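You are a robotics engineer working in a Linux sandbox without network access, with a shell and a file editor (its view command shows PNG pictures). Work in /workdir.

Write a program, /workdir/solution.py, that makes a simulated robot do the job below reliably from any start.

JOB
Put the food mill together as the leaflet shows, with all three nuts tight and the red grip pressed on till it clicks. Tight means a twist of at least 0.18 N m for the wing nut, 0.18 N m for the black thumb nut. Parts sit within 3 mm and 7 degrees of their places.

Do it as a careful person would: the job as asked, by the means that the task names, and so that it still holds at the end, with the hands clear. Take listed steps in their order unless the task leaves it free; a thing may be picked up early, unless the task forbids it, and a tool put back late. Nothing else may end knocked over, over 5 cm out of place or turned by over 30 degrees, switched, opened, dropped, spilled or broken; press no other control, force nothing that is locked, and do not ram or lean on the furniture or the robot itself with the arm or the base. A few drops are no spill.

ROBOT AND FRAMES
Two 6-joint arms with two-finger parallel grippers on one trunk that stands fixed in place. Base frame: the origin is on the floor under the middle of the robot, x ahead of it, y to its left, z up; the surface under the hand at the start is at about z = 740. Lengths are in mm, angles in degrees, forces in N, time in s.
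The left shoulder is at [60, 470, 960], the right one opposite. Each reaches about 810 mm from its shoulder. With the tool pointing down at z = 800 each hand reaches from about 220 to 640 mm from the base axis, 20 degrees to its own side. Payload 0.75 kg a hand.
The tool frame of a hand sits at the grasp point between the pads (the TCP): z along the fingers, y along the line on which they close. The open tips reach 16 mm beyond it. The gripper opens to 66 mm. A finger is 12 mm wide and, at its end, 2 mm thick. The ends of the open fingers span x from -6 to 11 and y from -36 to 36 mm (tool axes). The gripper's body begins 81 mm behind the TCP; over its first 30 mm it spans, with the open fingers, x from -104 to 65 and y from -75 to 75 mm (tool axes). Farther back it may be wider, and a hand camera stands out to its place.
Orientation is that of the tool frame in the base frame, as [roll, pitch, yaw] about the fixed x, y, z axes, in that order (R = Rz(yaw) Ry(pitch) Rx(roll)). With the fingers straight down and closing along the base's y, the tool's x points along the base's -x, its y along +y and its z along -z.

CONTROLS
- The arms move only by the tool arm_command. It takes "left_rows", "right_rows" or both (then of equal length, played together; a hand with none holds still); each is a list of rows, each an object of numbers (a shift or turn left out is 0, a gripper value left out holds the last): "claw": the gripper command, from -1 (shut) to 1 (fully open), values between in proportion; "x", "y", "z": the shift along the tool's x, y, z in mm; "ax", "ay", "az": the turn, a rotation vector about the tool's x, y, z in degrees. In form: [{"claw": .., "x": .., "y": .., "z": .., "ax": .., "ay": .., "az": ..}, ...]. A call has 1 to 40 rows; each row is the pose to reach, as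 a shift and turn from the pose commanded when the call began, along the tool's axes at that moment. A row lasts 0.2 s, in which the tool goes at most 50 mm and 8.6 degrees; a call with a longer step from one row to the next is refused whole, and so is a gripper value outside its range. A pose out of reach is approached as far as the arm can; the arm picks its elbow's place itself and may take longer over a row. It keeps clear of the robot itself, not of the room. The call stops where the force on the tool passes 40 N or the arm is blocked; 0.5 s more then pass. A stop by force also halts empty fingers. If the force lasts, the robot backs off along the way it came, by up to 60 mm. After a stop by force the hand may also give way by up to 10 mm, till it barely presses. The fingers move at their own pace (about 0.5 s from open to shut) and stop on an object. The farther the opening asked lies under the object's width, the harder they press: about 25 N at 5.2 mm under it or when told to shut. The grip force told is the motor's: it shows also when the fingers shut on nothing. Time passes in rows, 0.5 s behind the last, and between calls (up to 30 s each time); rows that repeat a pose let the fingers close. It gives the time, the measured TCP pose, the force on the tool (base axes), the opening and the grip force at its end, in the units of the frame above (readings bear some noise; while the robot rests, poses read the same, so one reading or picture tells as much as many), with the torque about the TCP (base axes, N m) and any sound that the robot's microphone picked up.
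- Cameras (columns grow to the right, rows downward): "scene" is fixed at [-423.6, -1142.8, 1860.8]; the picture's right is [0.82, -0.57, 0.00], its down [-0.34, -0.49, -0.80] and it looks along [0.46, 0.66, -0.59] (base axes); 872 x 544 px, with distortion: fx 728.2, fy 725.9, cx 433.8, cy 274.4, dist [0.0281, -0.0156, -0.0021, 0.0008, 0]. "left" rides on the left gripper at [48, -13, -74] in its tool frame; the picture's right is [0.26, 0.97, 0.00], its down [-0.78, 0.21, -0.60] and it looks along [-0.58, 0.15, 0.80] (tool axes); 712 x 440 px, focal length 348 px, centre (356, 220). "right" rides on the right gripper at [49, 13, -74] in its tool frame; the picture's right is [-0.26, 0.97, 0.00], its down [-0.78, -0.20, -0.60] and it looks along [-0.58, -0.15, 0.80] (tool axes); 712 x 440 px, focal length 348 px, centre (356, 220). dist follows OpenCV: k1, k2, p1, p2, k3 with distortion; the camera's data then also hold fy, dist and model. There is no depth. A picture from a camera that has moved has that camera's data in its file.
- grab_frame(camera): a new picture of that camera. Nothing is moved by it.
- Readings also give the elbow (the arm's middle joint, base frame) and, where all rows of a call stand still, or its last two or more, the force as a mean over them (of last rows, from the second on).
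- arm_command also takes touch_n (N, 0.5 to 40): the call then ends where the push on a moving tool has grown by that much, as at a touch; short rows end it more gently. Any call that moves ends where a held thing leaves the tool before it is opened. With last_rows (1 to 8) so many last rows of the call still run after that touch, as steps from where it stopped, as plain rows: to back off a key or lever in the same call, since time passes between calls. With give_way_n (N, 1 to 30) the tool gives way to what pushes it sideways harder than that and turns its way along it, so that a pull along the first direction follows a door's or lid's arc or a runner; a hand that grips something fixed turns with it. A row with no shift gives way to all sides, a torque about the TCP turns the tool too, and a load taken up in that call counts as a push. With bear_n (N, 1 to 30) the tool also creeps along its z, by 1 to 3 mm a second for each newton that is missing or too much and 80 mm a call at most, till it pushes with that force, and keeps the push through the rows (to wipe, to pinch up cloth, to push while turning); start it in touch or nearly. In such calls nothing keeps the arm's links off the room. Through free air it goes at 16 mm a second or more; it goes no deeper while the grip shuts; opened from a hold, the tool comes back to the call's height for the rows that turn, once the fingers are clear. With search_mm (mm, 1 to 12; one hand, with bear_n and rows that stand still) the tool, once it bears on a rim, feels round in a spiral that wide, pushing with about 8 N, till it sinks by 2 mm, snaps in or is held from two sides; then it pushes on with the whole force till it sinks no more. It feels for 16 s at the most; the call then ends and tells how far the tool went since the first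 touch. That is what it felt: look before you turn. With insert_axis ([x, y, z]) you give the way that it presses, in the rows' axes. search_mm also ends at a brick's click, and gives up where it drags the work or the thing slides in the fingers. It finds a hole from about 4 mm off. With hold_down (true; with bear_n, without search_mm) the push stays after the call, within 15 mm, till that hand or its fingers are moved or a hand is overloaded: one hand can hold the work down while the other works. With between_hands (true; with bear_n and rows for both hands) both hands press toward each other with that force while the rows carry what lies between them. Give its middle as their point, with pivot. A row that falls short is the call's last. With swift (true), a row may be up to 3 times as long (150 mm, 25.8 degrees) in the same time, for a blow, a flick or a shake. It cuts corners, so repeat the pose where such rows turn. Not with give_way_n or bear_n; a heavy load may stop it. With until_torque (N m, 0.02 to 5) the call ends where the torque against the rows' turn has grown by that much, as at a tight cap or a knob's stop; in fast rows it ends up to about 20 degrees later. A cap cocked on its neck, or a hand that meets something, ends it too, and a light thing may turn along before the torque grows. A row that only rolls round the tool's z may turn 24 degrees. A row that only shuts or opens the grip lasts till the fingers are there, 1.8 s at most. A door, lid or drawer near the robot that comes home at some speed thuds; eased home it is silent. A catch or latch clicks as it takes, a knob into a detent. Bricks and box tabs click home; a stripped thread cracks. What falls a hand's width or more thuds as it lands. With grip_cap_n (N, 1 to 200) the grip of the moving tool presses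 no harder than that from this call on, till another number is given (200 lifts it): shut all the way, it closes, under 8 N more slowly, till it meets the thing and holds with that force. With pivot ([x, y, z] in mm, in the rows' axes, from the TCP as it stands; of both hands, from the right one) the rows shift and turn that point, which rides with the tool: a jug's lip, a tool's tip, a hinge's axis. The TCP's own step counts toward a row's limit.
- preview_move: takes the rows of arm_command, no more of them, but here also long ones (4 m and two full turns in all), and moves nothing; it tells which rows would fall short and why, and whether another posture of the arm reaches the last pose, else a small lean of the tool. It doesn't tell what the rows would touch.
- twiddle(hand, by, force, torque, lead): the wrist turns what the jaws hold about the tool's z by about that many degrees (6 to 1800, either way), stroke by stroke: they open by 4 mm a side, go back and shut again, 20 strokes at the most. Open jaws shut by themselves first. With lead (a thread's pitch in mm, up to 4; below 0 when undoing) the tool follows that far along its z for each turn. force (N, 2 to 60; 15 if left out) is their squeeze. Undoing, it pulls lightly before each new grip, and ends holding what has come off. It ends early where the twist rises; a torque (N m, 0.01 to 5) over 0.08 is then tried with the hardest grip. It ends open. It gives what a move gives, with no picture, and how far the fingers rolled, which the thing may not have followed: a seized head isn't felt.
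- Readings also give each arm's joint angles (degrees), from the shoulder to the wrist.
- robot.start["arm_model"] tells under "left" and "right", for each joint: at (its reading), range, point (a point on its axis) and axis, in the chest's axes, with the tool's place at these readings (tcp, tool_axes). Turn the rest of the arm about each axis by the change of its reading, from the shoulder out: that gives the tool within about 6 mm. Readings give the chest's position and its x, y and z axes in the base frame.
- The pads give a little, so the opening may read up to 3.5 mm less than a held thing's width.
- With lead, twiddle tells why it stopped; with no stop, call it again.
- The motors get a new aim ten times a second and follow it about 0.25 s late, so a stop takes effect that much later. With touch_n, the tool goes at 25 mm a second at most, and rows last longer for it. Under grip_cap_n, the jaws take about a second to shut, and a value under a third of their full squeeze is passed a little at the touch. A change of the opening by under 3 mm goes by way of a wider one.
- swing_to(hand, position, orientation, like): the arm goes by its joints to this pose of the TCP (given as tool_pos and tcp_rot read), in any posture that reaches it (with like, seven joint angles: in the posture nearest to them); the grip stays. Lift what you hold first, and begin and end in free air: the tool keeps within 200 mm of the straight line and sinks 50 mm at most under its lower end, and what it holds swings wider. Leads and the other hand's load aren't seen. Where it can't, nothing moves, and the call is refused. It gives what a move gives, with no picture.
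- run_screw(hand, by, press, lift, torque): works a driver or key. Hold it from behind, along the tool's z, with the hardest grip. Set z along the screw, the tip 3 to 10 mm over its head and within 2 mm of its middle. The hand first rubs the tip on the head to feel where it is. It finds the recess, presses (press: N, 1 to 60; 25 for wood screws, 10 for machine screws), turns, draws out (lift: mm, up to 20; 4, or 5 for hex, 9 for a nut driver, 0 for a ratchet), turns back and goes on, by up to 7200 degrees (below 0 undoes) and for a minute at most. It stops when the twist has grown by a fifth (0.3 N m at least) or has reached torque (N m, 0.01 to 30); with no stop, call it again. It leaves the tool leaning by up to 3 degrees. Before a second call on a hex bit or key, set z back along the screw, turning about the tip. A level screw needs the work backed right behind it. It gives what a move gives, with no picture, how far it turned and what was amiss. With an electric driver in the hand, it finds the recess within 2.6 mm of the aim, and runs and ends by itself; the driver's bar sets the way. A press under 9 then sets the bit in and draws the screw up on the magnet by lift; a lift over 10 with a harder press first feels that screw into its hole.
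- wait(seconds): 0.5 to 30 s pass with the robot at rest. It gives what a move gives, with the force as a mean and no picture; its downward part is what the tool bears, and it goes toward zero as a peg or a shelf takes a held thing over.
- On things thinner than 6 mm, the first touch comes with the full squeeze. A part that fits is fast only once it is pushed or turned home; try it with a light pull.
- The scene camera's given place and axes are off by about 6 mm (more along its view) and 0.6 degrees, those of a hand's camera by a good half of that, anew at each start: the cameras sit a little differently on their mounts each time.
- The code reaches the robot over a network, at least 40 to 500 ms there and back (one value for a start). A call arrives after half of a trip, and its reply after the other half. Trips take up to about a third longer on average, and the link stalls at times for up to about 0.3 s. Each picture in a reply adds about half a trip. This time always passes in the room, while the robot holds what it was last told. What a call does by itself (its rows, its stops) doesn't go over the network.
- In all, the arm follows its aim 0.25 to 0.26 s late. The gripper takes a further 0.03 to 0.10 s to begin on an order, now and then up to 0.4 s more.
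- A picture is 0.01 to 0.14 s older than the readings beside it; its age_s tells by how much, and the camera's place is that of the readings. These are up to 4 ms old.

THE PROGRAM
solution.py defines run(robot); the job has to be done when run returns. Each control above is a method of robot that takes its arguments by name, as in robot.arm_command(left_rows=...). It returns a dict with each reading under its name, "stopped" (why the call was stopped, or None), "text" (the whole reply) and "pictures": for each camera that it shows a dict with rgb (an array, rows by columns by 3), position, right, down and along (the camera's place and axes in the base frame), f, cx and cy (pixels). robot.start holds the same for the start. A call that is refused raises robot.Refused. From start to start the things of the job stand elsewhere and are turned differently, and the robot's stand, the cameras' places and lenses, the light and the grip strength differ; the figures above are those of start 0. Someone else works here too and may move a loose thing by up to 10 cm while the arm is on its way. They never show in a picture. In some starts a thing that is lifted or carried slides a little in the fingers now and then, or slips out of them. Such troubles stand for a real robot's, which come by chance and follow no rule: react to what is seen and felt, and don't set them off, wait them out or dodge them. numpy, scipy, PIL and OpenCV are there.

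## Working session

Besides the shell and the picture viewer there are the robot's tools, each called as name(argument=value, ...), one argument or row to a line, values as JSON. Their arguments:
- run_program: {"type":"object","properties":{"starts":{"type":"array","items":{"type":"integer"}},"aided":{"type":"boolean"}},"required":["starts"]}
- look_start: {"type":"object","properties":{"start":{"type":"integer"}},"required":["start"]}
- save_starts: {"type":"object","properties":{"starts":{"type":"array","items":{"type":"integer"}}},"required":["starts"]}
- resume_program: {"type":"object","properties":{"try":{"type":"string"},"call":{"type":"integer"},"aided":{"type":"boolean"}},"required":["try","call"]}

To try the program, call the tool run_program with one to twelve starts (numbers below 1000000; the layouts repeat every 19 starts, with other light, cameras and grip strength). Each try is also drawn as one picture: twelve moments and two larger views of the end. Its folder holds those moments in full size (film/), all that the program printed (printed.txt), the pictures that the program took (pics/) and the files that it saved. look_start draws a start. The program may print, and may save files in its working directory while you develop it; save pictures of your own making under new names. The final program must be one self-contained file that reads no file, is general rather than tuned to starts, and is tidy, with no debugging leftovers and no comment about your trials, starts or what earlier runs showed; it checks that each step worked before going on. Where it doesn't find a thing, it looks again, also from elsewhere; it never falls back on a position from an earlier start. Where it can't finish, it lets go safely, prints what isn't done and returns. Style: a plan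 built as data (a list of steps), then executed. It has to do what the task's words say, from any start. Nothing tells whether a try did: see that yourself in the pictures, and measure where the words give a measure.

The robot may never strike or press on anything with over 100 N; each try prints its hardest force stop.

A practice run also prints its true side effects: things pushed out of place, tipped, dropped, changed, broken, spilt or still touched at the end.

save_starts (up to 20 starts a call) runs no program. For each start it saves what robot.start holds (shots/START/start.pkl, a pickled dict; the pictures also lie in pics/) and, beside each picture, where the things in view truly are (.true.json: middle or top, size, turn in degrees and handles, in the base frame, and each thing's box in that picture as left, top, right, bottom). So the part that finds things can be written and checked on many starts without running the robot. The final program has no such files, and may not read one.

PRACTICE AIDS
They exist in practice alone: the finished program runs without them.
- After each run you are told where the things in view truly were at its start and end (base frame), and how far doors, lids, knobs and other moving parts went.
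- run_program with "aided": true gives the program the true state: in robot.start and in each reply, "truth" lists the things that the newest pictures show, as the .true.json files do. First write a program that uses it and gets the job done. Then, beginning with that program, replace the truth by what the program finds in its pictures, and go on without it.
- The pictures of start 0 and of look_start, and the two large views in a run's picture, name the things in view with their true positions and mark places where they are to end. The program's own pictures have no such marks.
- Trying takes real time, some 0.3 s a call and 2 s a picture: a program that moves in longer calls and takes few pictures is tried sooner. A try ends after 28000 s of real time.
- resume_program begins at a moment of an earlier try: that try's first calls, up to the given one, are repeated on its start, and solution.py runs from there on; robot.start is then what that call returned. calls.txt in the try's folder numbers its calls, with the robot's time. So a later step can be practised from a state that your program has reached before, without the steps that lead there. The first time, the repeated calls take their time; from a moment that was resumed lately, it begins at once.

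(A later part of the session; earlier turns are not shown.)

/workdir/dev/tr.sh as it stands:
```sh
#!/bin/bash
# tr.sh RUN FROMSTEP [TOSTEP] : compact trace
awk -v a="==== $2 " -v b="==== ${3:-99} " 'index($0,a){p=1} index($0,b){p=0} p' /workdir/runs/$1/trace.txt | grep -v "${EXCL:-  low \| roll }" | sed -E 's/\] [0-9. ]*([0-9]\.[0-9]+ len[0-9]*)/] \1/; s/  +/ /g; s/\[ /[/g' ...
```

```bash
cd /workdir; for s in 176 177 178 179 183 185 187; do echo "== $s"; cat runs/043_start$s/printed.txt | cut -c1-150; done; EXCL='  low ' bash dev/tr.sh 043_start177 10 11 | cut -c1-150 | head -130
```

```text
== 176
lay the disc in the hopper: something slipped out of the left hand
set the crank on the square: the crank is gone from the fingers
DONE 625 calls 1252 s, cpu 149
== 177
screw on the thumb nut: the fingers slip on the thumb nut
screw on the thumb nut: the fingers slip on the thumb nut
DONE 665 calls 1601 s, cpu 157
== 178
screw on the thumb nut: something slipped out of the right hand
DONE 636 calls 1405 s, cpu 154
== 179
lay the disc in the hopper: something slipped out of the left hand
screw on the second wing nut: the second wing nut has slid too far in the fingers
DONE 676 calls 1453 s, cpu 161
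== 183
lay the bar over shaft and studs: the bar is gone from the fingers
lay the bar over shaft and studs: something slipped out of the right hand
DONE 683 calls 1362 s, cpu 159
== 185
screw on the first wing nut: the mill was not where it had been
DONE 639 calls 1466 s, cpu 169
== 187
stand the hopper within reach: the first wing nut has moved
DONE 613 calls 1269 s, cpu 146
[433 1041s] ==== 10 screw on the thumb nut (cpu 115)
[440 1062s] locate thumb nut [460.5 -200.5 749.2] t1 [0.4 -1.7 0.4 -0.7 0.4 -4.9] 0.80 len561 | true-off [-2.6 3.6 0.9] tilt 0 z [749.0, 766.0]
[440 1062s] take thumb nut right cost 0.5 hold 7.5 tilt 14->14 open 42/42 to [387.1 30.2 884. ] t0
[443 1071s] settle [-0.1 -0.5 0. ]
[447 1076s] grip o24.8 [-0.5 -0.2 -0.4 -0.2 0.1 0.1] best 0.74 first 0.73 len334
[450 1082s] grip o24.8 [-0.1 0.1 -0.1 -0.2 -0.4 0.1] best 0.81 first 0.79 len328
[450 1082s] track True [-0.1 -1. -0.4 0.1 0. -0.1] z0.2 best 0.79 first 0.79 len1550
[450 1082s] on mill crank [-0.3 0. 0. -0. 0. -0.4] best 0.52 len488
[453 1086s] grip o24.8 [0.1 -0.1 -0. 0.2 0.1 -0. ] best 0.75 first 0.75 len328
[453 1086s] track True [0.2 -0.7 0.4 0.1 0.1 0.1] z0.6 best 0.80 first 0.80 len1960
[453 1086s] on mill crank [-0.1 0.4 0. 0. -0. 0.1] best 0.55 len553
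[458 1094s] settle [0.2 -0.7 -0.9]
[460 1098s] lower -> True -0.8 F [7.3 12.1 9. ]
[461 1098s] grip o24.8 [0.7 0.2 -0.4 0.2 -3. -0. ] best 0.75 first 0.73 len334
[461 1098s] let go thumb nut [388. 29.5 883.4] t4
[470 1120s] mill True [-0.3 0.8 0.2 -0.3 0.1 -0.3] 0.67 len3744
[470 1120s] on mill crank [-0. -0.9 -0. 0. -0. 0.3] best 0.62 len917
[470 1120s] inspect thumb nut [0.1 0.1 0.6 -1.8 1.7 -45.8] 0.68 len490 | true-off [-5. 5.9 0.4] tilt 0 z [884.0, 901.0]
[476 1140s] settle [0.6 -0.9 0.3]
[479 1146s] track True [-1.4 1.9 0.2 -0.1 -0.5 0. ] z1.0 best 0.71 first 0.69 len1766
[479 1146s] on mill thumb nut [0.3 0.2 0. 0. -0. -0.1] best 0.72 len355
[486 1157s] settle [-0.3 -2.1 3.4]
[489 1164s] roll 285 True z 162.2 o 24.3 T -0.03 F [1.9 -2. -0.9]
[491 1176s] roll 280 True z 161.4 o 24.9 T 0.06 F [-1. 2.6 0.7]
[493 1190s] roll 280 True z 157.9 o 24.5 T -0.01 F [6.7 -8.8 0.2]
[495 1200s] roll 280 True z 159.8 o 24.3 T 0.00 F [6.4 -7.2 1.7]
[497 1210s] roll 280 True z 158.9 o 24.6 T 0.05 F [-9.7 12.6 -1.3]
[499 1222s] roll 280 True z 160.3 o 24.0 T 0.05 F [0.3 2.1 -1.2]
[501 1235s] roll 280 True z 156.8 o 24.5 T 0.04 F [2.6 -2.7 0.2]
[503 1248s] roll 280 True z 158.0 o 24.3 T 0.02 F [3.4 -4.5 0.4]
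[505 1258s] roll 280 True z 157.2 o 24.7 T -0.01 F [5.7 -5.1 1. ]
[507 1269s] roll 280 False z 160.2 o 24.5 T 0.01 F [0.7 -1.5 1.5]
[508 1271s] roll 5 True z 160.2 o 24.5 T 0.02 F [5.4 -8.5 2.8]
[509 1272s] roll 5 True z 160.2 o 24.5 T 0.17 F [-2.9 3.9 -0.3]
[510 1274s] roll 5 True z 160.2 o 24.5 T 0.14 F [1.5 -2. 0.3]
[511 1275s] roll 5 True z 160.4 o 23.9 T 0.15 F [7. -8.7 3.9]
[512 1277s] roll 5 True z 160.4 o 23.9 T 0.20 F [-3.6 3.7 -0.5]
[513 1278s] roll 5 True z 160.4 o 23.9 T 0.18 F [2.2 -3. 0.6]
[514 1280s] roll 5 True z 160.4 o 23.7 T 0.11 F [1. -0.5 0.2]
[515 1281s] roll 5 True z 160.9 o 23.3 T 0.16 F [4.1 -4.1 2.6]
[516 1283s] roll 5 True z 160.8 o 23.3 T 0.18 F [0.5 -0.9 0.4]
[517 1284s] roll 5 True z 160.5 o 23.3 T 0.13 F [7.6 -9. 2.7]
[518 1286s] roll 5 True z 160.5 o 23.3 T 0.17 F [8.2 -8.3 3.3]
[519 1287s] roll 5 True z 160.6 o 23.3 T 0.22 F [3.5 -4.1 -0.1]
[520 1288s] roll 5 True z 160.6 o 23.3 T 0.22 F [5.1 -7.2 0.5]
[521 1290s] roll 5 True z 160.7 o 23.3 T 0.23 F [-0.4 2.3 0.2]
[522 1292s] roll 5 True z 161.1 o 18.2 T 0.02 F [4.6 -2.4 0.6]
[522 1292s] TROUBLE Trouble('the fingers slip on the thumb nut') <screw_down:2246 <tighten:2294 <screw_on:2310 <carry_out:2347
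[536 1325s] mill True [3.2 -1.9 0.1 0.1 0. 0.4] 0.80 len3524
[536 1325s] on mill crank [1.4 0.7 0. -0.7 -0.2 158.6] best 0.62 len987
[536 1325s] inspect thumb nut [-0. -0.6 -5. -0.4 0.5 155.3] 0.69 len477 | true-off [-5.1 5.3 1.1] tilt 1 z [878.0, 895.0]
[541 1343s] settle [0.1 0.2 -0.4]
[544 1349s] track True [-1.2 2. -0.8 -0.1 -0.2 -0.2] z0.2 best 0.73 first 0.66 len2183
[544 1349s] on mill thumb nut [0.4 -0.5 0. 0. -0. -0.2] best 0.73 len320
[551 1360s] settle [-0.1 -0.1 0.7]
[554 1370s] roll 284 False z 156.6 o 24.1 T 0.01 F [7.5 -6.6 3.1]
[555 1372s] roll 5 True z 156.6 o 24.1 T 0.02 F [-1.2 3.2 -0.2]
[556 1373s] roll 5 True z 156.4 o 24.1 T 0.10 F [0. 3.1 -0.8]
[557 1374s] roll 5 True z 156.5 o 24.1 T 0.16 F [6.9 -5.3 1.8]
[558 1376s] roll 5 True z 156.5 o 24.1 T 0.25 F [-0.2 0.6 0.2]
[559 1378s] roll 5 True z 156.6 o 24.1 T 0.20 F [8.4 -6.8 3. ]
[561 1385s] roll 5 True z 156.5 o 23.8 T 0.14 F [0.8 1. 0.5]
[562 1386s] roll 5 True z 156.5 o 23.8 T 0.28 F [-5. 9.1 0.3]
[563 1388s] roll 5 True z 156.4 o 23.8 T 0.25 F [-9.1 13.7 0.2]
[564 1389s] roll 5 True z 156.3 o 23.6 T 0.19 F [-1. 4.1 -0.4]
[565 1391s] roll 5 True z 156.4 o 23.6 T 0.42 F [-2.3 5.8 0.4]
[566 1392s] roll 5 True z 156.0 o 23.6 T 0.25 F [0.1 3.6 -1.1]
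[567 1394s] roll 5 True z 156.0 o 22.6 T 0.09 F [1.1 2. 0.1]
[567 1394s] TROUBLE Trouble('the fingers slip on the thumb nut') <screw_down:2246 <tighten:2294 <screw_on:2310 <carry_out:2347
[579 1418s] mill True [12.9 15.1 0.7 -0.1 0.6 -0.6] 0.67 len3753
[579 1418s] on mill crank [-1.1 0.4 0. 0.2 0.1 91.4] best 0.67 len1089
[579 1418s] inspect thumb nut [0.1 -0.4 -5.7 -2.4 0. 63.8] 0.76 len459 | true-off [-4.9 6.5 1.3] tilt 0 z [878.0, 895.0]
[587 1440s] settle [0.2 -0.9 -0.5]
[590 1446s] track True [-1.1 1.7 -0.2 -0.2 -0.5 -0. ] z0.8 best 0.73 first 0.72 len1547
[590 1446s] on mill thumb nut [0.4 -0.5 0. -0. 0. 0. ] best 0.72 len330
[591 1450s] settle [0.2 0.3 -0.1]
[594 1456s] roll 281 False z 160.6 o 24.3 T -0.05 F [5.7 -5.5 2.4]
[595 1458s] roll 5 True z 160.5 o 24.3 T 0.01 F [5.4 -5.7 1.5]
[596 1459s] roll 5 True z 161.0 o 24.3 T 0.18 F [-9.7 11.5 -0.4]
[597 1461s] roll 5 True z 161.0 o 24.3 T 0.24 F [-3.5 4.6 -0.6]
[598 1462s] roll 5 True z 160.8 o 24.3 T 0.08 F [-0.1 0.2 0. ]
[599 1464s] roll 5 True z 160.3 o 24.3 T 0.25 F [-5. 5. -0.6]
[600 1465s] roll 5 True z 160.3 o 24.3 T 0.29 F [4.8 -4.1 1.7]
[601 1467s] roll 5 True z 160.2 o 24.3 T 0.26 F [2.9 -4.4 1.8]
[602 1468s] roll 5 True z 160.2 o 24.3 T 0.26 F [6.6 -6.1 3.7]
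[603 1470s] roll 5 True z 160.2 o 24.3 T 0.28 F [10.6 -12.1 6.1]
[604 1471s] roll 5 True z 160.3 o 24.3 T 0.30 F [3.2 -3.9 1.5]
[605 1473s] roll 5 True z 160.2 o 24.3 T 0.25 F [7.6 -9.2 4.2]
[606 1474s] roll 5 True z 160.2 o 24.3 T 0.29 F [2.3 -3.2 0.2]
[607 1476s] roll 5 True z 160.8 o 24.3 T 0.36 F [-6.4 6.6 1.1]
[608 1477s] roll 5 True z 160.9 o 24.3 T 0.33 F [-1.7 0.9 -0.3]
[623 1510s] mill True [-0.2 -1.4 0.2 0.2 0.8 -0.4] 0.55 len3470
[623 1510s] on mill crank [1.3 0.4 -0. -0.8 -0.2 -101.3] best 0.74 len915
[623 1510s] inspect thumb nut [0.3 -0.3 -5.3 -2.4 0.2 165. ] 0.72 len482 | true-off [-5. 7.1 1.8] tilt 0 z [878.0, 895.0]
```

```bash
cd /workdir; cat src/a_geometry.py src/b_shapes.py
```

```text
"""Puts the food mill together.

The parts are found by fitting their outlines to the pictures of the two hand cameras. The same
fits calibrate the arms, whose readings are some degrees off. PLAN, at the end, lists the steps.
"""
import re
from collections import namedtuple
from dataclasses import dataclass
from functools import cache, cached_property
from itertools import product

import cv2
import numpy as np
from scipy.linalg import block_diag
from scipy.ndimage import gaussian_filter
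from scipy.optimize import least_squares
from scipy.spatial import ConvexHull
from scipy.spatial.distance import cdist
from scipy.spatial.transform import Rotation

TABLE_Z = 740.0
SIDES = {"left": 1, "right": -1}
X, Y, Z = np.eye(3)


class Trouble(Exception):
    """A step, or one attempt at it, did not work."""


class Slipped(Trouble):
    """What a hand held has left it."""


# ---------------------------------------------------------------- poses (4 x 4 matrices; mm)

def unit(v):
    return v / np.maximum(np.linalg.norm(v, axis=-1, keepdims=True), 1e-12)


def rotation(vector):
    return cv2.Rodrigues(np.asarray(vector, float))[0]


def rotation_vector(matrix):
    return Rotation.from_matrix(matrix[:3, :3]).as_rotvec()


def frame(place=(0, 0, 0), axes=None):
    pose = np.eye(4)
    pose[:3, 3] = place
    if axes is not None:
        pose[:3, :3] = axes
    return pose


def shift(x=0.0, y=0.0, z=0.0):
    return frame((x, y, z))


def turn(axis, degrees):
    return frame(axes=rotation(axis * np.radians(degrees)))


def inverse(pose):
    return np.linalg.inv(pose)


def apply(pose, points):
    return np.asarray(points, float) @ pose[:3, :3].T + pose[:3, 3]


def carried(poses, points):
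    """The points, placed by each of a stack of poses."""
    return points @ poses[..., :3, :3].swapaxes(-1, -2) + poses[..., None, :3, 3]


def nudged(pose, step):
    """The pose shifted by step[:3] and turned about its own origin by step[3:] (outer axes)."""
    return frame(pose[:3, 3] + step[:3], rotation(step[3:]) @ pose[:3, :3])


def difference(pose, start):
    return np.r_[pose[:3, 3] - start[:3, 3], rotation_vector(pose[:3, :3] @ start[:3, :3].T)]


def lever(arm):
    """Carries a small shift and turn over to a point that lies `arm` farther on."""
    matrix = np.eye(6)
    matrix[:3, 3:] = np.cross(arm, np.eye(3))
    return matrix


def spread(mm, degrees):
    return np.r_[np.broadcast_to(mm, 3), np.radians(np.broadcast_to(degrees, 3))]


def angle_between(a, b):
    return np.degrees(np.arccos(np.clip(unit(a) @ unit(b), -1, 1)))


def tilt(pose):
    return angle_between(pose[:3, 2], Z)


def heading(vector):
    return np.degrees(np.arctan2(vector[1], vector[0]))


def wrapped(degrees, period=360):
    return (degrees + period / 2) % period - period / 2


@cache
def spins(step):
    return np.array([turn(Z, yaw) for yaw in range(0, 360, step)])


DOWN = turn(Y, 180)


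def pointing(yaw, pitch=0.0):
    """Tool axes: fingers down, then leaning by pitch towards yaw, with the camera behind them."""
    return turn(Z, yaw) @ turn(Y, -pitch) @ DOWN


# ---------------------------------------------------------------- the arms' kinematics

ELBOW_OFFSET, UPPER_ARM, FOREARM, HAND = 59.55, 300.0, 300.0, 199.8
JOINT_RANGE = np.radians([[-170, -100, 35, -168, 13, -172], [170, 67, 170, 168, 122, 172]])
EASY_RANGE = np.radians([[-150, -85, 52, -130, 30, -150], [150, 55, 150, 130, 110, 150]])


def shoulder(side):
    return np.array([60.0, 470.0 * side, 960.0])


def forward(side, q):
    """The tool's pose, and a point on and the axis of each joint."""
    links = ((0, 0, 0), (0, 0, 0), (ELBOW_OFFSET, 0, UPPER_ARM), (0, 0, 0), (0, 0, FOREARM), (0, 0, 0))
    place, axes, points, directions = shoulder(side), np.eye(3), [], []
    for link, axis, angle in zip(links, (-side * Z, Y, Y, -side * Z, Y, -side * Z), q):
        place = place + axes @ link
        points.append(place)
        directions.append(axes @ axis)
        axes = axes @ rotation(axis * angle)
    return frame(place + HAND * axes[:, 2], axes), np.array(points), np.array(directions)


def backward(side, tool):
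    """Joint angles (elbow up) for a pose of the tool, or for a stack of poses; the nearest if out of reach."""
    x, y, z = np.moveaxis(tool[..., :3, 3] - HAND * tool[..., :3, 2] - shoulder(side), -1, 0)
    upper, crook = np.hypot(ELBOW_OFFSET, UPPER_ARM), np.arctan2(ELBOW_OFFSET, UPPER_ARM)
    bend = np.arccos(np.clip((x * x + y * y + z * z - upper ** 2 - FOREARM ** 2) / (2 * upper * FOREARM), -1, 1))
    swing = np.arctan2(y, x)
    slope = np.arctan2(np.hypot(x, y), z) - np.arctan2(FOREARM * np.sin(bend), upper + FOREARM * np.cos(bend)) + bend
    x, y, z = np.moveaxis(tool[..., :3, :3], (-2, -1), (0, 1))
    out, across = x * np.cos(swing) + y * np.sin(swing), y * np.cos(swing) - x * np.sin(swing)
    under, along = out * np.cos(slope) - z * np.sin(slope), out * np.sin(slope) + z * np.cos(slope)
    return np.stack([-side * swing, slope - bend - crook, bend + crook, -side * np.arctan2(across[2], under[2]),
                     np.arccos(np.clip(along[2], -1, 1)), -side * np.arctan2(along[1], -along[0])], -1)


def jacobian(place, points, directions):
    return np.vstack([np.cross(directions, place - points).T, directions.T])


def weight_torques(tool, points, directions):
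    """Roughly what the arm's own weight asks of each joint (N m)."""
    masses = ((2, 0.8, (points[1] + points[2]) / 2), (3, 0.8, (points[2] + points[4]) / 2),
              (6, 1.0, points[4] + 80 * tool[:3, 2]))
    return sum((np.arange(6) < upto) * -9.81e-3 * kg * jacobian(at, points, directions)[2] for upto, kg, at in masses)


# ---------------------------------------------------------------- shapes

def ring(radius, z, count=32, at=(0, 0)):
    angles = (np.arange(count) + 0.5) * 2 * np.pi / count
    radius *= 1 + np.pi ** 2 / (3 * count ** 2)
    return np.c_[at[0] + radius * np.cos(angles), at[1] + radius * np.sin(angles), np.full(count, float(z))]


def lathe(*profile, count=24, at=(0, 0)):
    return np.vstack([ring(radius, z, count, at) for radius, z in profile])


def prism(corners, low, high):
    return np.array([(x, y, z) for z in (low, high) for x, y in corners], float)


def block(x0, x1, y0, y1, z0, z1):
    return prism([(x0, y0), (x1, y0), (x1, y1), (x0, y1)], z0, z1)


def arc(x, y, radius, start, end, count):
    return [(x + radius * np.cos(a), y + radius * np.sin(a)) for a in np.radians(np.linspace(start, end, count))]


def rod(start, end, radius):
    start, end = np.array(start, float), np.array(end, float)
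    across = np.linalg.svd([end - start])[2][1:]
    rim = ring(radius, 0, 8)[:, :2] @ across
    return np.vstack([start + rim, end + rim])


def closed(points):
    return np.vstack([points, points[:1]])


Solid = namedtuple("Solid", "corners planes")


class Shape:
    """Convex solids, with points along their edges and along lines on their upper faces.

    `holes` are lines on the underside. `masses` hide and collide like the solids but have no edges
    worth fitting. Without `creases` only the contour of the solids counts.
    """

    def __init__(self, solids=(), lines=(), masses=(), holes=(), spacing=1.5, creases=True):
        self.solids, edges = [], []
        for number, corners in enumerate([*solids, *masses]):
            hull = ConvexHull(corners)
            planes = hull.equations
            distinct = np.unique(planes.round(4) + 0.0, axis=0, return_index=True)[1]
            self.solids.append(Solid(corners, planes[distinct]))
            for face, neighbours in enumerate(hull.neighbors):
                for corner, other in enumerate(neighbours):
                    if other > face and planes[face, :3] @ planes[other, :3] < 0.9999:
                        ends = corners[np.delete(hull.simplices[face], corner)]
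                        edges.append([*ends.ravel(), *planes[face, :3], *planes[other, :3], number < len(solids)])
        edges += [[*a, *b, *face, *face, 2] for face, group in ((Z, lines), (-Z, holes))
                  for line in group for a, b in zip(line[:-1], line[1:])]
        edges = np.array(edges, float)
        counts = np.ceil(np.linalg.norm(edges[:, 3:6] - edges[:, :3], axis=1) / spacing).astype(int)
        rows = np.repeat(edges, counts, axis=0)
        steps = (rows[:, 3:6] - rows[:, :3]) / np.repeat(counts, counts)[:, None]
        points = rows[:, :3] + steps * (np.concatenate([np.arange(n) for n in counts]) + 0.5)[:, None]
        self.cloud = points[np.unique(np.round(points / (2 * spacing)), axis=0, return_index=True)[1]]
        self.corners = np.vstack([solid.corners for solid in self.solids])
        self.middles = np.array([solid.corners.mean(0) for solid in self.solids])
        self.radii = np.array([cdist([middle], solid.corners).max() for middle, solid in zip(self.middles, self.solids)])
        self.half = np.ptp(self.corners, axis=0) / 2
        self.middle = self.corners.min(0) + self.half
        self.radius = cdist([self.middle], self.corners).max()
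        drawn = rows[:, 12] > 0
        self.points, self.steps, self.faces = points[drawn], steps[drawn], (rows[drawn, 6:9], rows[drawn, 9:12])
        self.sharp = creases & ((self.faces[0] * self.faces[1]).sum(1) < 0.8) | (rows[drawn, 12] == 2)

    def hides(self, points, eye, margin):
        """Which of the points the shape, grown by margin, hides from the eye."""
        rays, offsets = points - eye, self.middles - eye
        lengths, towards = (rays * rays).sum(1), offsets @ rays.T
        along = np.clip(towards / lengths, 0, 1)
        passing = ((offsets * offsets).sum(1)[:, None] + along * (along * lengths - 2 * towards)
                   < (self.radii[:, None] + max(margin, 0)) ** 2)
        covered = np.zeros(len(points), bool)
        for number in np.flatnonzero(passing.any(1)):
            planes, near = self.solids[number].planes, passing[number]
            slope = planes[:, :3] @ rays[near].T + 1e-9
            cut = (margin - planes[:, :3] @ eye - planes[:, 3])[:, None] / slope
            covered[near] |= np.where(slope < 0, cut, 0).max(0) < np.where(slope > 0, cut, 1).min(0).clip(None, 1)
        return covered

    def visible(self, eye):
        """The edge points that show from the eye."""
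        front, back = (((eye - self.points) * face).sum(1) > 0 for face in self.faces)
        shown = np.flatnonzero((front != back) | (front & self.sharp))
        return shown[~self.hides(self.points[shown], eye, -0.25)]

    def gap(self, points, most):
        """How near the points come to the shape; `most` if they stay farther off."""
        points = points[(abs(points - self.middle) < self.half + max(most, 0)).all(1)]
        if not len(points):
            return most
        passing = cdist(self.middles, points) < self.radii[:, None] + max(most, 0)
        for number in np.flatnonzero(passing.any(1)):
            planes = self.solids[number].planes
            most = min(most, (planes[:, :3] @ points[passing[number]].T + planes[:, 3:]).max(0).min())
        return most


LEDGE_Z, RIM_Z, STUD_Y, STUD_TOP = 44.0, 112.0, 106.0, 132.0
BOARD_TOP, CRANK_ARM = 9.0, 68.0
PEG_PLACE = shift(30.4, 75.4, BOARD_TOP)


def hopper_shape(with_rings=True):
    """Its origin is on the table under its axis; x runs along the handle."""
    solids, masses = [block(117, 173.5, -10.3, 10.3, 99, 110)], [block(95, 117, -7, 7, 102, 107)]
    for s in (-1, 1):
        solids += [block(-12.6, 12.6, s * 97.5, s * 118, 108.8, RIM_Z),
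                   lathe((2.8, RIM_Z), (2.8, STUD_TOP - 0.8), (2.1, STUD_TOP), count=16, at=(0, s * STUD_Y))]
    for way in np.array([(1, 1), (1, -1), (-1, 1), (-1, -1)]):
        solids.append(lathe((6.7, 0), (6.7, 8.7), count=16, at=85 * way))
        masses += [rod((*way * 85, 9), (*way * 80, 58), 3), rod((*way * 80, 58), (*way * 58, 86), 3)]
    wall = ((94, RIM_Z - 0.5), (97.5, RIM_Z - 0.5), (52.3, 48), (55, 42))
    masses += [np.array([(r * np.cos(a), r * np.sin(a), z) for a in np.radians([k, k + 15]) for r, z in wall])
               for k in range(0, 360, 15)]
    lines = [ring(98, RIM_Z, 128), ring(93.3, RIM_Z, 128), ring(51.3, LEDGE_Z, 64), ring(44.8, LEDGE_Z, 64)]
    return Shape(solids, [closed(line) for line in lines if with_rings], masses, spacing=2.5)


def paddle_shape():
    rim = np.c_[arc(0, 0, 46.2, 0, 302, 49), np.linspace(1, 20.5, 49)]
    inner = rim * (0.27, 0.27, 1)
    blade = [np.vstack([np.maximum(piece[k:k + 5] - drop * Z, (-50, -50, 0)) for piece in (rim, inner) for drop in (0.7, 2.2)])
             for k in range(0, 48, 4)]
    return Shape([lathe((12, 0), (12, 22.3)), lathe((5.8, 22.3), (5.8, 77)), block(-3.9, 3.9, -3.9, 3.9, 77, 90),
                  lathe((2.8, 90), (2.8, 101.2), (2, 102), count=16)], [np.vstack([inner[0], rim, inner[-1]])], blade)


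def wing_nut_shape():
    wing = ((7.4, 0.8), (14.9, 7.2), (16, 9.6), (15.2, 16.3), (9.2, 16.8), (5.1, 8.8))
    wings = [np.array([(s * x, y, z) for x, z in wing for y in (-1.85, 1.85)]) for s in (-1, 1)]
    return Shape([lathe((6.8, 0), (7, 8.3))] + wings, [closed(ring(3.3, 8.3, 16))], holes=[closed(ring(3.3, 0, 16))], spacing=1)


def leaflet_shape():
    """Its origin is the middle of its lower edge; it leans back along x."""
    sheet = apply(turn(Y, 26), block(0, 2, -210, 210, 0, 295))
    return Shape([sheet], masses=[np.vstack([sheet * (1, 0.7, 0.95) + (2, 0, 0), block(8, 193, -147, 147, 0, 2)])], spacing=8)


def finger_shape(side):
    """One finger of a shut hand, in the tool frame."""
    def section(z, x0, x1, y0, y1):
        return [(x, side * y, z) for x in (x0, x1) for y in (y0, y1)]

    tip, middle = section(16, -2.5, 7.6, 0.4, 1.4), section(-16, -13.5, 14, 2.2, 14.8)
    knee, root = section(-36, -20.4, 18, 3.2, 23), section(-62, -27, 27, 3, 27)
    return Shape([np.array(tip + middle)], masses=[np.array(middle + knee), np.array(knee + root + section(-48, -27, 27, 3, 27))],
                 creases=False)


SHAPES = {
    "board": Shape([prism(arc(91.5, 141.5, 13.5, 0, 90, 5) + arc(-91.5, 141.5, 13.5, 90, 180, 5)
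                          + arc(-91.5, -141.5, 13.5, 180, 270, 5) + arc(91.5, -141.5, 13.5, 270, 360, 5), 0, BOARD_TOP)],
                   spacing=5),
    "peg": Shape([lathe((6.5, 0), (6.5, 17))]),
    "leaflet": leaflet_shape(),
    "hopper": hopper_shape(),
    "disc": Shape([lathe((50.1, 0), (50.1, 3.2), count=64), lathe((6.9, 3.2), (6.9, 18.2), (5.9, 19.2))]),
    "paddle": paddle_shape(),
    "sleeve": Shape([lathe((10.8, 0), (10.8, 42), count=32)], [closed(ring(6.5, 42))], holes=[closed(ring(6.5, 0))]),
    "bar": Shape([block(-118.2, 118.2, -11.1, 11.1, 0, 7.8)],
                 [closed(ring(6.5, 7.8))] + [closed(ring(3.5, 7.8, 16, (x, 0))) for x in (-STUD_Y, STUD_Y)]),
    "wing nut": wing_nut_shape(),
    "crank": Shape([block(-9.9, 9.9, -9.9, 9.9, 0, 14.2), prism([(9.9, 7.8), (9.9, -7.8)] + arc(69, 0, 7.8, -90, 90, 9), 0, 8.3),
                    lathe((3.85, 8.3), (3.85, 23.4), (2.9, 24.4), count=16, at=(CRANK_ARM, 0))],
                   [closed(block(-4.35, 4.35, -4.35, 4.35, 0, 14.2)[4:])]),
    "thumb nut": Shape([lathe((12.6, 0), (12.6, 12.4), (12.2, 14.4), (8, 16.7), (3, 17.3), count=32)],
                       holes=[closed(ring(3.3, 0, 16))]),
    "grip": Shape([lathe((9.5, 0), (9.5, 16.8)), lathe((9.5, 16.8), (13.3, 23.6), (13.6, 31), (8.9, 38.2), count=32)]),
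}
FITTINGS = hopper_shape(with_rings=False)
BAR_HOLE = Shape([], [closed(ring(6.5, 7.8))], [SHAPES["bar"].corners], [closed(ring(6.5, 0))])
WHOLE_MILL = Shape(masses=[lathe((102, 0), (102, RIM_Z + 2)), block(-18, 18, -124, 124, RIM_Z, 139), lathe((13, RIM_Z), (13, 156))],
                   spacing=5)
FINGERS = {side: finger_shape(side) for side in (-1, 1)}
PALM = Shape(masses=[block(-30, 30, -80, 80, -125, -77), block(-32, 32, -44, 44, -230, -125),
                     block(-109, -27, -30, 30, -165, -77), block(27, 70, -30, 30, -114, -58)], spacing=5)
HAND_CORNERS = np.vstack([PALM.corners, FINGERS[1].corners[:8]])
PALM_POINTS = np.array([(x, y, -77) for x, y in [*product((-28, 0, 28), (-78, -52, -26, 0, 26, 52, 78)),
                                                 *product((-107, -80, -54), (-28, 0, 28))]]
                       + [(x, y, -58) for x, y in product((29, 48, 68), (-28, 0, 28))], float)
TURNING_HAND = Shape(masses=[lathe((25, 16), (58, -62)), lathe((76, -58), (76, -77)), lathe((113, -77), (113, -200))], spacing=5)
STAND_X, STAND_Z = 186.0, 846.0
TABLE = Shape(masses=[block(100, 950, -800, 800, TABLE_Z - 50, TABLE_Z)], spacing=500), np.eye(4)
ROOM = Shape(masses=[block(-300, STAND_X, -800, 800, 600, STAND_Z),
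                     block(-40, 165, 370, 570, 800, 1010), block(-40, 165, -570, -370, 800, 1010),
                     block(100, 950, 660, 800, 600, 1500), block(900, 950, -800, 800, 600, 1500)], spacing=500), np.eye(4)


def fingers(tool, opening):
    return [(FINGERS[side], tool @ shift(y=side * opening / 2)) for side in (-1, 1)]


def hand(tool, opening):
    return fingers(tool, opening) + [(PALM, tool)]


def clearance(movers, fixed, most):
    """The least gap between two lists of (shape, pose), if that is under `most`."""
    apart = cdist(*([apply(pose, shape.middle) for shape, pose in group] for group in (movers, fixed)))
    apart -= np.add.outer(*([shape.radius for shape, _ in group] for group in (movers, fixed)))
    for first, second in np.argwhere(apart < most):
        (shape, pose), (other, place) = movers[first], fixed[second]
        between = inverse(place) @ pose
        most = shape.gap(apply(inverse(between), other.cloud), other.gap(apply(between, shape.cloud), most))
    return most
```

```bash
cd /workdir; cat src/c_vision.py src/d_arm.py
```

```text
# ---------------------------------------------------------------- pictures

Outline = namedtuple("Outline", "points pixels normals lengths")
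Fit = namedtuple("Fit", "pose share length")
SLOPE_UNIT = 4096


def sampled(image, pixels):
    pixels = pixels.astype(np.float32)
    return cv2.remap(image, pixels[..., 0], pixels[..., 1], cv2.INTER_LINEAR, borderMode=cv2.BORDER_REPLICATE)


def grown(mask, pixels):
    kernel = cv2.getStructuringElement(cv2.MORPH_ELLIPSE, (2 * abs(pixels) + 1,) * 2)
    return (cv2.dilate if pixels > 0 else cv2.erode)(mask.astype(np.uint8), kernel) > 0


class View:
    """A picture of a hand camera, with the arm's readings at that moment."""

    def __init__(self, picture, arm):
        self.rgb, self.arm, self.joints, self.opening = picture["rgb"], arm, arm.joints(), arm.opening
        self.focal, self.centre = picture["f"], np.array([picture["cx"], picture["cy"]]) - 0.5
        if "dist" in picture:
            old, new = (np.array([[self.focal, 0, self.centre[0]], [0, fy, self.centre[1]], Z])
                        for fy in (picture.get("fy", self.focal), self.focal))
            self.rgb = cv2.undistort(self.rgb, old, np.array(picture["dist"], float), None, new)
        colours = self.colours(0.6)
        self.slopes = [np.int16(cv2.Sobel(colours, -1, *order, scale=SLOPE_UNIT / 8)) for order in ((1, 0), (0, 1))]
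        self.slack, self.play = np.zeros(6), np.zeros(3)
        self.edge_maps = {}
        self.place()

    def colours(self, blur=1.0):
        """Brightness, warmth (red over blue) and the lack of green, all as logarithms."""
        light = cv2.log(cv2.GaussianBlur(self.rgb.astype(np.float32), (0, 0), blur) + 25)
        return cv2.transform(light, np.array([[1 / 3, 1 / 3, 1 / 3], [1, 0, -1], [0.5, -1, 0.5]]))

    @cached_property
    def red(self):
        _, warmth, magenta = cv2.split(self.colours())
        return warmth / 2 + magenta > 0.6

    @cached_property
    def grounds(self):
        """Where the picture shows bare wood, and where a blue board (the floor is blue too, but dark)."""
        brightness, warmth, _ = cv2.split(self.colours())
        wood = (warmth > 0.33) & ~self.red
        level = np.median(brightness[wood]) if wood.any() else 5.3
        return grown(wood, -1), grown((warmth < -0.22) & (brightness - warmth / 2 > level - 0.3), -2)

    @cached_property
    def borders(self):
        wood, board = self.grounds
        return cv2.GaussianBlur(np.uint8(255) * (grown(wood, 4) & grown(board, 5)), (0, 0), 2)

    def place(self):
        """Takes over the arm's newest calibration."""
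        self.tool = nudged(self.arm.tool_at(self.joints), self.slack)
        self.camera = self.tool @ self.arm.mount()
        self.eye = self.camera[:3, 3]
        self.masked = grown(self.silhouette(fingers(self.tool, self.opening)), 3)

    def move(self, change):
        self.slack = difference(change @ self.tool, self.arm.tool_at(self.joints))
        self.place()

    def project(self, points):
        local = (points - self.eye) @ self.camera[:3, :3]
        return local[..., :2] / np.maximum(local[..., 2:], 2) * self.focal + self.centre

    def scale(self, point):
        """Pixels to a millimetre at that point."""
        return self.focal / max((point - self.eye) @ self.camera[:3, 2], 50)

    def silhouette(self, things):
        mask = np.zeros(self.rgb.shape[:2], np.uint8)
        for shape, pose in things:
            for solid in shape.solids:
                pixels = self.project(apply(pose, solid.corners)).clip(-8000, 8000)
                cv2.fillConvexPoly(mask, cv2.convexHull(np.rint(pixels * 4).astype(np.int32)), 1, shift=2)
        return mask > 0

    def cover(self, things):
        """Keeps what these things cover out of all further fits."""
        self.masked = self.masked | grown(self.silhouette(things), 2)

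    def shows(self, points, past_fingers=True):
        pixels = np.rint(self.project(points)).astype(int)
        shown = ((pixels > 2) & (pixels < np.array(self.rgb.shape[1::-1]) - 3)).all(-1)
        shown &= (points - self.eye) @ self.camera[:3, 2] > 15
        if past_fingers:
            shown[shown] = ~self.masked[pixels[shown][:, 1], pixels[shown][:, 0]]
        return shown

    def outline(self, shape, pose, others=(), past_fingers=True):
        """The edges of a shape that this picture should show."""
        index = shape.visible(apply(inverse(pose), self.eye))
        index = index[self.shows(apply(pose, shape.points[index]), past_fingers)]
        points = apply(pose, shape.points[index])
        free = ~hidden(points, self.eye, others)
        index, points = index[free], points[free]
        pixels = self.project(points)
        along = self.project(points + shape.steps[index] @ pose[:3, :3].T) - pixels
        return Outline(points, pixels, unit(along)[:, ::-1] * (1, -1), np.linalg.norm(along, axis=1))

    def seek_border(self, outline, reach):
        """For each outline point: how far along its normal a board borders on wood, and how clearly."""
        steps = np.arange(-2.5 * reach, 2.5 * reach, 1.5)
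        clear = sampled(self.borders, outline.pixels[:, None] + steps[:, None] * outline.normals[:, None]) / 255
        best = (clear * np.exp(-steps ** 2 / (2 * reach ** 2))).argmax(1)
        return steps[best], clear[np.arange(len(best)), best]

    def seek_edge(self, outline, reach):
        """For each outline point: how far along its normal the best edge lies, and how clear that is."""
        steps = np.linspace(-1, 1, 2 * int(np.ceil(5 * min(reach, 8) + 2)) + 1) * (2.5 * reach + 1)
        normals = np.float32(outline.normals[:, None] / SLOPE_UNIT)
        pixels = outline.pixels[:, None] + steps[:, None] * outline.normals[:, None]
        dx, dy = (sampled(slope, pixels) for slope in self.slopes)
        across = np.linalg.norm(dx * normals[..., :1] + dy * normals[..., 1:], axis=-1)
        lengthwise = np.linalg.norm(dx * normals[..., 1:] - dy * normals[..., :1], axis=-1)
        strength = np.maximum(across - lengthwise, 0)[:, 1:-1] ** 2
        across = cv2.GaussianBlur(across, (5, 1), 0.9)
        before, here, after = across[:, :-2], across[:, 1:-1], across[:, 2:]
        clear = ((here >= before) & (here > after)) * strength / (strength + (0.025 + 0.004 * reach) ** 2)
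        best = (clear * np.exp(-steps[1:-1] ** 2 / (2 * reach ** 2))).argmax(1)
        at = np.arange(len(best)), best
        fine = (before[at] - after[at]) / np.minimum(before[at] - 2 * here[at] + after[at], -1e-9) / 2
        return steps[best + 1] + fine.clip(-1, 1) * (steps[1] - steps[0]), clear[at]

    def measure(self, outline, origin, reach, by_colour=False):
        """Normal equations for a small move of the outline about origin, with its length and matched length."""
        if len(outline.points) < 3:
            return np.zeros((6, 6)), np.zeros(6), np.zeros(2)
        miss, clear = (self.seek_border if by_colour else self.seek_edge)(outline, reach)
        weight = clear * np.minimum(outline.lengths, 6) / (3 * reach ** 2) / (1 + (miss / (0.6 * reach)) ** 2) ** 2
        local = (outline.points - self.eye) @ self.camera[:3, :3]
        slope = np.c_[outline.normals, -(outline.normals * local[:, :2]).sum(1) / local[:, 2]]
        slope = slope * self.focal / local[:, 2:] @ self.camera[:3, :3].T
        slope = np.hstack([slope, np.cross(outline.points - origin, slope)])
        matched = outline.lengths @ (clear * np.exp(-(miss / np.maximum(1.2, 0.4 * self.focal / local[:, 2])) ** 4))
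        return slope.T @ (slope * weight[:, None]), slope.T @ (weight * miss), np.array([outline.lengths.sum(), matched])

    def edge_map(self, blur):
        """Edge strength by direction, spread by some pixels: for trying many poses quickly."""
        if blur not in self.edge_maps:
            dx, dy = (np.float32(slope) / SLOPE_UNIT for slope in self.slopes)
            xx, xy, yy = (cv2.transform(term, np.ones((1, 3))) for term in (dx * dx, dx * dy, dy * dy))
            maps = []
            for angle in np.arange(8) * np.pi / 4:
                leaning = float(np.cos(angle)) * (xx - yy) + float(2 * np.sin(angle)) * xy
                across, lengthwise = (cv2.sqrt(abs(xx + yy + way * leaning) / 2) for way in (1, -1))
                strength = np.maximum(across - 1.3 * lengthwise, 0) ** 2
                strength = cv2.dilate(np.uint8(255 * strength / (strength + 0.04 ** 2)) * ~self.masked, np.ones((blur, blur)))
                maps.append(cv2.GaussianBlur(strength, (0, 0), blur / 2.5))
            self.edge_maps = {blur: np.array(maps)}
        return self.edge_maps[blur]

    def support(self, outline, shifts, edges):
        """For each shift of the outline: how long it shows, and how much of that lies on the edges of an edge map."""
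        every = slice(None, None, len(outline.points) // 70 + 1)
        bins = np.rint(np.arctan2(outline.normals[every, 1], outline.normals[every, 0]) / (np.pi / 8)).astype(int) % 8
        x, y, depth = (np.float32(self.camera[:3, :3].T @ (outline.points[every] - self.eye).T)[:, None]
                       + np.float32(self.camera[:3, :3].T @ shifts.T)[..., None])
        height, width = self.masked.shape
        scale = np.float32(self.focal) / np.maximum(depth, 2)
        column, row = ((value * scale + np.float32(middle + 0.5)).clip(0, size - 1).astype(np.int32)
                       for value, middle, size in zip((x, y), self.centre, (width, height)))
        found = edges.take(np.int32(bins) * height * width + row * width + column)
        lengths = np.float32(outline.lengths[every] * every.step)
        return np.c_[np.float32(found > 0) @ lengths, np.float32(found) @ lengths / 255]


def hidden(points, eye, others):
    covered = np.zeros(len(points), bool)
    for shape, pose in others:
        back = inverse(pose)
        covered |= shape.hides(apply(back, points), apply(back, eye), 0.5)
    return covered


def in_the_way(view, point, radius, others):
    """Those of the others that may hide a ball of that radius."""
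    ray = view.eye - point

    def distance(middle):
        return np.linalg.norm(point + np.clip((middle - point) @ ray / (ray @ ray), 0, 1) * ray - middle)

    return [(shape, pose) for shape, pose in others if distance(apply(pose, shape.middle)) < radius + shape.radius]


def share(tally):
    """The part of an outline that was found; little is made of a short one."""
    return tally[..., 1] / (tally[..., 0] + 30)


def align(views, shape, pose, doubt, within, others=(), axes=np.eye(3), riders=()):
    """Fits a shape, and the riders that move with it, to the pictures, from a pose that is off by about `within` mm.

    doubt, given along `axes`, tells how freely it may shift and turn about its middle.
    Each view may show it shifted by that view's play.
    """
    start = centre = pose @ frame(shape.middle)
    members = [(member, inverse(start) @ place) for member, place in [(shape, pose), *riders]]
    covers = [in_the_way(view, start[:3, 3], shape.radius + 3 * within, others) for view in views]
    prior = block_diag(np.kron(np.eye(2), axes) @ np.diag(doubt ** -2.0) @ np.kron(np.eye(2), axes.T), np.eye(3 * len(views)))
    plays = np.zeros((len(views), 3))
    for mm in [*np.geomspace(within, 0.35, 3 + int(2 * np.log(within / 0.35))), 0.35]:
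        normal, pull, tally = prior, -prior @ np.r_[difference(centre, start), plays.ravel()], np.zeros(2)
        for number, (view, cover) in enumerate(zip(views, covers)):
            seen = frame(view.play * plays[number]) @ centre
            placed = [(member, seen @ local) for member, local in members]
            moves = np.eye(6, len(prior)) + np.r_[view.play, 0, 0, 0][:, None] * np.eye(6, len(prior), 6 + 3 * number)
            for k, member in enumerate(placed):
                outline = view.outline(*member, cover + placed[:k] + placed[k + 1:])
                scale = view.scale(outline.points.mean(0)) if len(outline.points) else 1
                matrix, vector, counts = view.measure(outline, seen[:3, 3], max(1.2, mm * scale))
                normal, pull, tally = normal + moves.T @ matrix @ moves, pull + vector @ moves, tally + counts
        step = np.linalg.solve(normal, pull)
        centre, plays = nudged(centre, step[:6]), plays + step[6:].reshape(-1, 3)
    return Fit(centre @ members[0][1], share(tally), tally[0])


def grid(half, step, heights=(0,)):
    line = np.arange(-(half // step), half // step + 1) * step
    return np.array([(x, y, z) for x in line for y in line for z in heights], float)


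def scan(views, shape, poses, shifts, step, keep, others=()):
    """The most promising of these poses, each at its best shift. The shifts lie `step` mm apart."""
    scores = np.zeros((len(poses), len(shifts), 2))
    middle = apply(poses[0], shape.middle) + shifts.mean(0)
    for view in views:
        blur = int(np.clip(step * view.scale(middle), 3, 13)) | 1
        cover = [(other, pose) for other, pose in others if hidden(middle + grid(30, 10), view.eye, [(other, pose)]).any()]
        shown = np.pad(~(view.masked | view.silhouette(cover))[1:-1, 1:-1], 1)
        edges = np.maximum(view.edge_map(blur), 1) * shown
        for score, pose in zip(scores, poses):
            score += view.support(view.outline(shape, pose, past_fingers=False), shifts, edges)
    scores = scores[..., 1] / (scores[..., 0] + 30 + 0.2 * scores[..., 0].max())
    return [frame(shifts[scores[k].argmax()]) @ poses[k] for k in np.argsort(-scores.max(1))[:keep]]


def best_fit(fits, lead=0.0):
    """The best of the fits; the first has a lead over the others."""
    return max(fits, key=lambda fit: fit.share + lead * (fit is fits[0]))


# ---------------------------------------------------------------- one arm

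FULL_OPENING = 66.0
ARM_DOUBT = np.r_[np.radians([2, 1.5, 1.5, 4, 4, 2]), np.radians([0, 0.08, 0.15, 0.2, 0.2, 0]) + 1e-6,
                  spread(12, 0.12), spread(4, 0.35)]


class Link:
    """The robot, its newest readings, and whether a snap fit was last heard to close rather than to pop open."""

    def __init__(self, robot):
        self.robot, self.reading, self.clicked = robot, robot.start, False

    def call(self, control, **arguments):
        try:
            reply = getattr(self.robot, control)(**arguments)
        except self.robot.Refused as refusal:
            raise Trouble(f"{control} was refused: {refusal}") from None
        if "left_tool_pos" in reply:
            self.reading = reply
        for sound in re.findall(r"snap|click|pop", "".join(re.findall(r"^heard.*", reply.get("text", ""), re.MULTILINE))):
            self.clicked = sound != "pop"
        return reply


def slackness(side, joints):
    """How far each joint's aim lies from the joint at rest, and how much farther it must lead to move it."""
    load = weight_torques(*forward(side, joints))
    return (np.radians(load * [0, -0.135, -0.115, -0.4, -0.4, 0]),
            np.radians([0.135, 0.2 + 0.075 * abs(load[1]), 0.33, 0.18, 0.22, 0.125]))


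def between(start, end, mm, degrees):
    """Poses from after start up to end, no farther apart than that."""
    step = difference(end, start)
    count = int(max(np.linalg.norm(step[:3]) / mm, np.degrees(np.linalg.norm(step[3:])) / degrees)) + 1
    return [nudged(start, step * k / count) for k in range(1, count + 1)]


def claw(opening):
    return float(np.clip(2 * opening / FULL_OPENING - 1, -1, 1))


def allowed(joints):
    return ((joints > JOINT_RANGE[0]) & (joints < JOINT_RANGE[1])).all(-1)


class Arm:
    """An arm as it truly stands: its readings, put right by the errors that calibration has found.

    errors: the joints' offsets and their sag, the stand's shift and turn, the camera's shift and turn.
    aim: the joint angles last commanded; only a guess while the arm is `adrift` after a stop.
    load, hold, origin: the part in the fingers, where they hold it, and the pose from which they took it.
    taken, grip: its pose in the tool frame as it was taken, and as it was last seen.
    """

    def __init__(self, link, name):
        self.link, self.name, self.side = link, name, SIDES[name]
        self.errors = np.zeros(len(ARM_DOUBT))
        self.aim, self.adrift = self.joints(), True
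        self.load = self.hold = self.origin = self.taken = self.grip = None
        camera = link.reading["pictures"][name]
        axes = Rotation.from_matrix(np.array([camera["right"], camera["down"], camera["along"]]).T).as_matrix()
        self.given_mount = inverse(self.read_pose()) @ frame(camera["position"], axes)

    def read(self, what):
        return np.array(self.link.reading[f"{self.name}_{what}"], float)

    @property
    def opening(self):
        return float(self.read("opening"))

    def read_pose(self):
        return frame(self.read("tool_pos"), Rotation.from_euler("xyz", self.read("tcp_rot"), degrees=True).as_matrix())

    def joints(self):
        return backward(self.side, self.read_pose())

    def stand(self):
        return frame(shoulder(self.side) + self.errors[12:15], rotation(self.errors[15:18])) @ frame(-shoulder(self.side))

    def bent(self, joints):
        return self.errors[:6] + self.errors[6:12] * weight_torques(*forward(self.side, joints))

    def tool_at(self, joints):
        return self.stand() @ forward(self.side, joints + self.bent(joints))[0]

    def tool(self):
        return self.tool_at(self.joints())

    def tool_slopes(self, joints):
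        tool, points, directions = forward(self.side, joints + self.bent(joints))
        slopes = jacobian(tool[:3, 3], points, directions)
        return np.hstack([slopes, slopes * weight_torques(tool, points, directions),
                          lever(tool[:3, 3] - shoulder(self.side)), np.zeros((6, 6))])

    def mount(self):
        return nudged(self.given_mount, self.errors[18:])

    def bulk(self, tool, opening=None):
        """The hand and its load, with the tool at that pose."""
        load = [(self.load.shape, tool @ self.grip)] if self.load else []
        return hand(tool, self.opening if opening is None else opening) + load

    def joints_for(self, tool):
        """The readings at which the tool truly has this pose."""
        true = backward(self.side, inverse(self.stand()) @ tool)
        return true - self.bent(true - self.errors[:6])

    def strain(self, tools):
        """How awkward each of these poses is for the arm; infinite if it has too little room to move there."""
        true = backward(self.side, inverse(self.stand()) @ tools)
        joints = true - self.errors[:6]
        used = ((joints - EASY_RANGE[:, None]) / (JOINT_RANGE - EASY_RANGE)[:, None]).max(0).clip(0)
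        feasible = (used < 0.86).all(-1) & (true[..., 2] > JOINT_RANGE[0, 2])
        return np.where(feasible, 3 * (used ** 2).sum(-1) + 0.05 * joints[..., 5] ** 2, np.inf)

    def drawn_in(self, tool):
        """The pose, moved level towards the shoulder as far as is needed to reach it with ease."""
        for _ in range(40):
            if self.joints_for(tool)[2] > JOINT_RANGE[0, 2] + 0.06:
                break
            tool = frame(5 * unit((shoulder(self.side) - apply(tool, -HAND * Z)) * (1, 1, 0))) @ tool
        return tool

    def rows(self, aims, opening):
        back, rows = inverse(forward(self.side, self.aim)[0]), []
        for aim in aims:
            step = back @ forward(self.side, aim)[0]
            rows.append(dict(zip(("x", "y", "z", "ax", "ay", "az"), np.r_[step[:3, 3], np.degrees(rotation_vector(step))].tolist())))
            if opening is not None:
                rows[-1]["claw"] = claw(opening)
        return rows

    def command(self, rows, aim, **options):
        """Sends rows that end at these joint angles. False if they ended at the torque asked for."""
        reply = self.link.call("arm_command", **{f"{self.name}_rows": rows}, **options)
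        stop = reply["stopped"] or ("out of reach" if "approached as far" in reply["text"] else None)
        moved = not np.allclose(aim, self.aim)
        self.aim, self.adrift = (self.joints(), True) if stop else (aim, self.adrift)
        stop = stop if moved else reply["stopped"]
        if stop and "left the tool" in stop:
            raise Slipped(f"something slipped out of the {self.name} hand")
        if stop and "torque grew" not in stop:
            raise Trouble(f"the {self.name} arm stopped: {stop}")
        return not stop

    def play(self, aims, opening=None):
        """Sends the joints' aims, one a row."""
        for first in range(0, len(aims), 20):
            batch = aims[first:first + 20]
            self.command(self.rows(batch, opening), batch[-1])

    def paced(self, aims, pace):
        """The way through these aims, cut into rows of at most `pace` mm."""
        aims, lengths = np.array([self.aim] + aims), [0.0]
        for start, end in zip(aims, aims[1:]):
            tool, points, directions = forward(self.side, (start + end) / 2)
            speed = jacobian(tool[:3, 3], points, directions) @ (end - start)
            lengths.append(max(np.linalg.norm(speed[:3]) / pace, np.degrees(np.linalg.norm(speed[3:])) / min(6.5, pace), 1e-3))
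        ends = np.cumsum(lengths)
        marks = np.linspace(0, ends[-1], int(ends[-1]) + 2)[1:]
        return list(np.transpose([np.interp(marks, ends, angles) for angles in aims.T]))

    def follow(self, path, pace, opening=None):
        """Takes the joints along a path of readings, leading each by the lag that its friction causes."""
        if not allowed(np.array(path[-1])):
            raise Trouble(f"a pose is out of the {self.name} arm's reach")
        start, aims, gone = self.joints(), [], np.zeros(6)
        sag, friction = slackness(self.side, start)
        way = np.clip((self.aim - start - sag) / friction, -1, 1)
        for before, joints in zip([start] + path, path):
            step = joints - before
            gone = np.where(gone * step >= 0, gone + step, step)
            way = np.where(abs(gone) > 0.0008, np.sign(gone), way)
            sag, friction = slackness(self.side, joints)
            aims += [before + sag + way * friction] * (not aims) + [joints + sag + way * friction]
        self.play(self.paced(aims, pace), opening)

    def line(self, start, end):
        return [self.joints_for(pose) for pose in between(start, end, 12, 4)]

    def glide(self, tool, pace=10.0, opening=None):
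        self.follow(self.line(self.tool(), tool), pace, opening)

    def settle(self, point, target, within=0.8, height=1.5, tries=6):
        """Brings a point of the tool to target. The wrist, which moves only in jerks, is left as it stands."""
        for _ in range(tries):
            joints, place = self.joints(), apply(self.tool(), point)
            miss, (sag, friction) = target - place, slackness(self.side, joints)
            if np.hypot(*miss[:2]) < within and abs(miss[2]) < height:
                return
            slopes = jacobian(place, *forward(self.side, joints)[1:])[:3]
            used = [0, 1, 2] if abs(miss[2]) > 0.8 * height else [0, 2]
            step = np.zeros(6)
            step[used] = np.linalg.solve(slopes[:len(used), used], miss[:len(used)]).clip(-0.02, 0.02)
            way = np.sign(step) * (abs(step) * np.linalg.norm(slopes, axis=0) > 0.5 * within)
            lead = np.clip(way * (self.aim - joints - sag), 0.5 * friction, friction + 0.004)
            self.play([np.where(way, joints + sag + way * (lead + 0.7 * abs(step)), self.aim)])

    def roll(self, degrees, feed=0.0, opening=None, rests=0, **options):
        """Turns the tool about its own axis (clockwise if positive) while it advances by feed, then rests some rows.

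        With an opening, the fingers open that far for the turn and shut again after it.
        """
        shares = np.linspace(0, 1, int(abs(degrees) / (22 if opening else 15)) + 2)
        first, *rows = [{"az": float(degrees * part), "z": float(feed * part)} for part in shares]
        if opening:
            rows = [{**first, "claw": claw(opening)}] * 2 + rows + rows[-1:] + [{**rows[-1], "claw": -1}] * 3
        aim = backward(self.side, forward(self.side, self.aim)[0] @ shift(z=feed) @ turn(Z, degrees))
        return self.command(rows + rows[-1:] * rests, aim, **options)

    def relax(self):
        """Takes all push off the joints."""
        self.play(self.paced([self.joints() + slackness(self.side, self.joints())[0]], 10))

    def anchor(self):
        """Makes the commanded pose a known one. The hand has to be in free air."""
        aim = self.joints()
        self.link.call("swing_to", hand=self.name, position=self.read("tool_pos").tolist(),
                       orientation=self.read("tcp_rot").tolist(), like=self.read("joint angles").tolist())
        self.aim, self.adrift = aim, False

    def set_fingers(self, opening):
        self.play([self.aim] * 4, opening)

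    def look(self):
        return View(self.link.call("grab_frame", camera=self.name)["pictures"][self.name], self)
```

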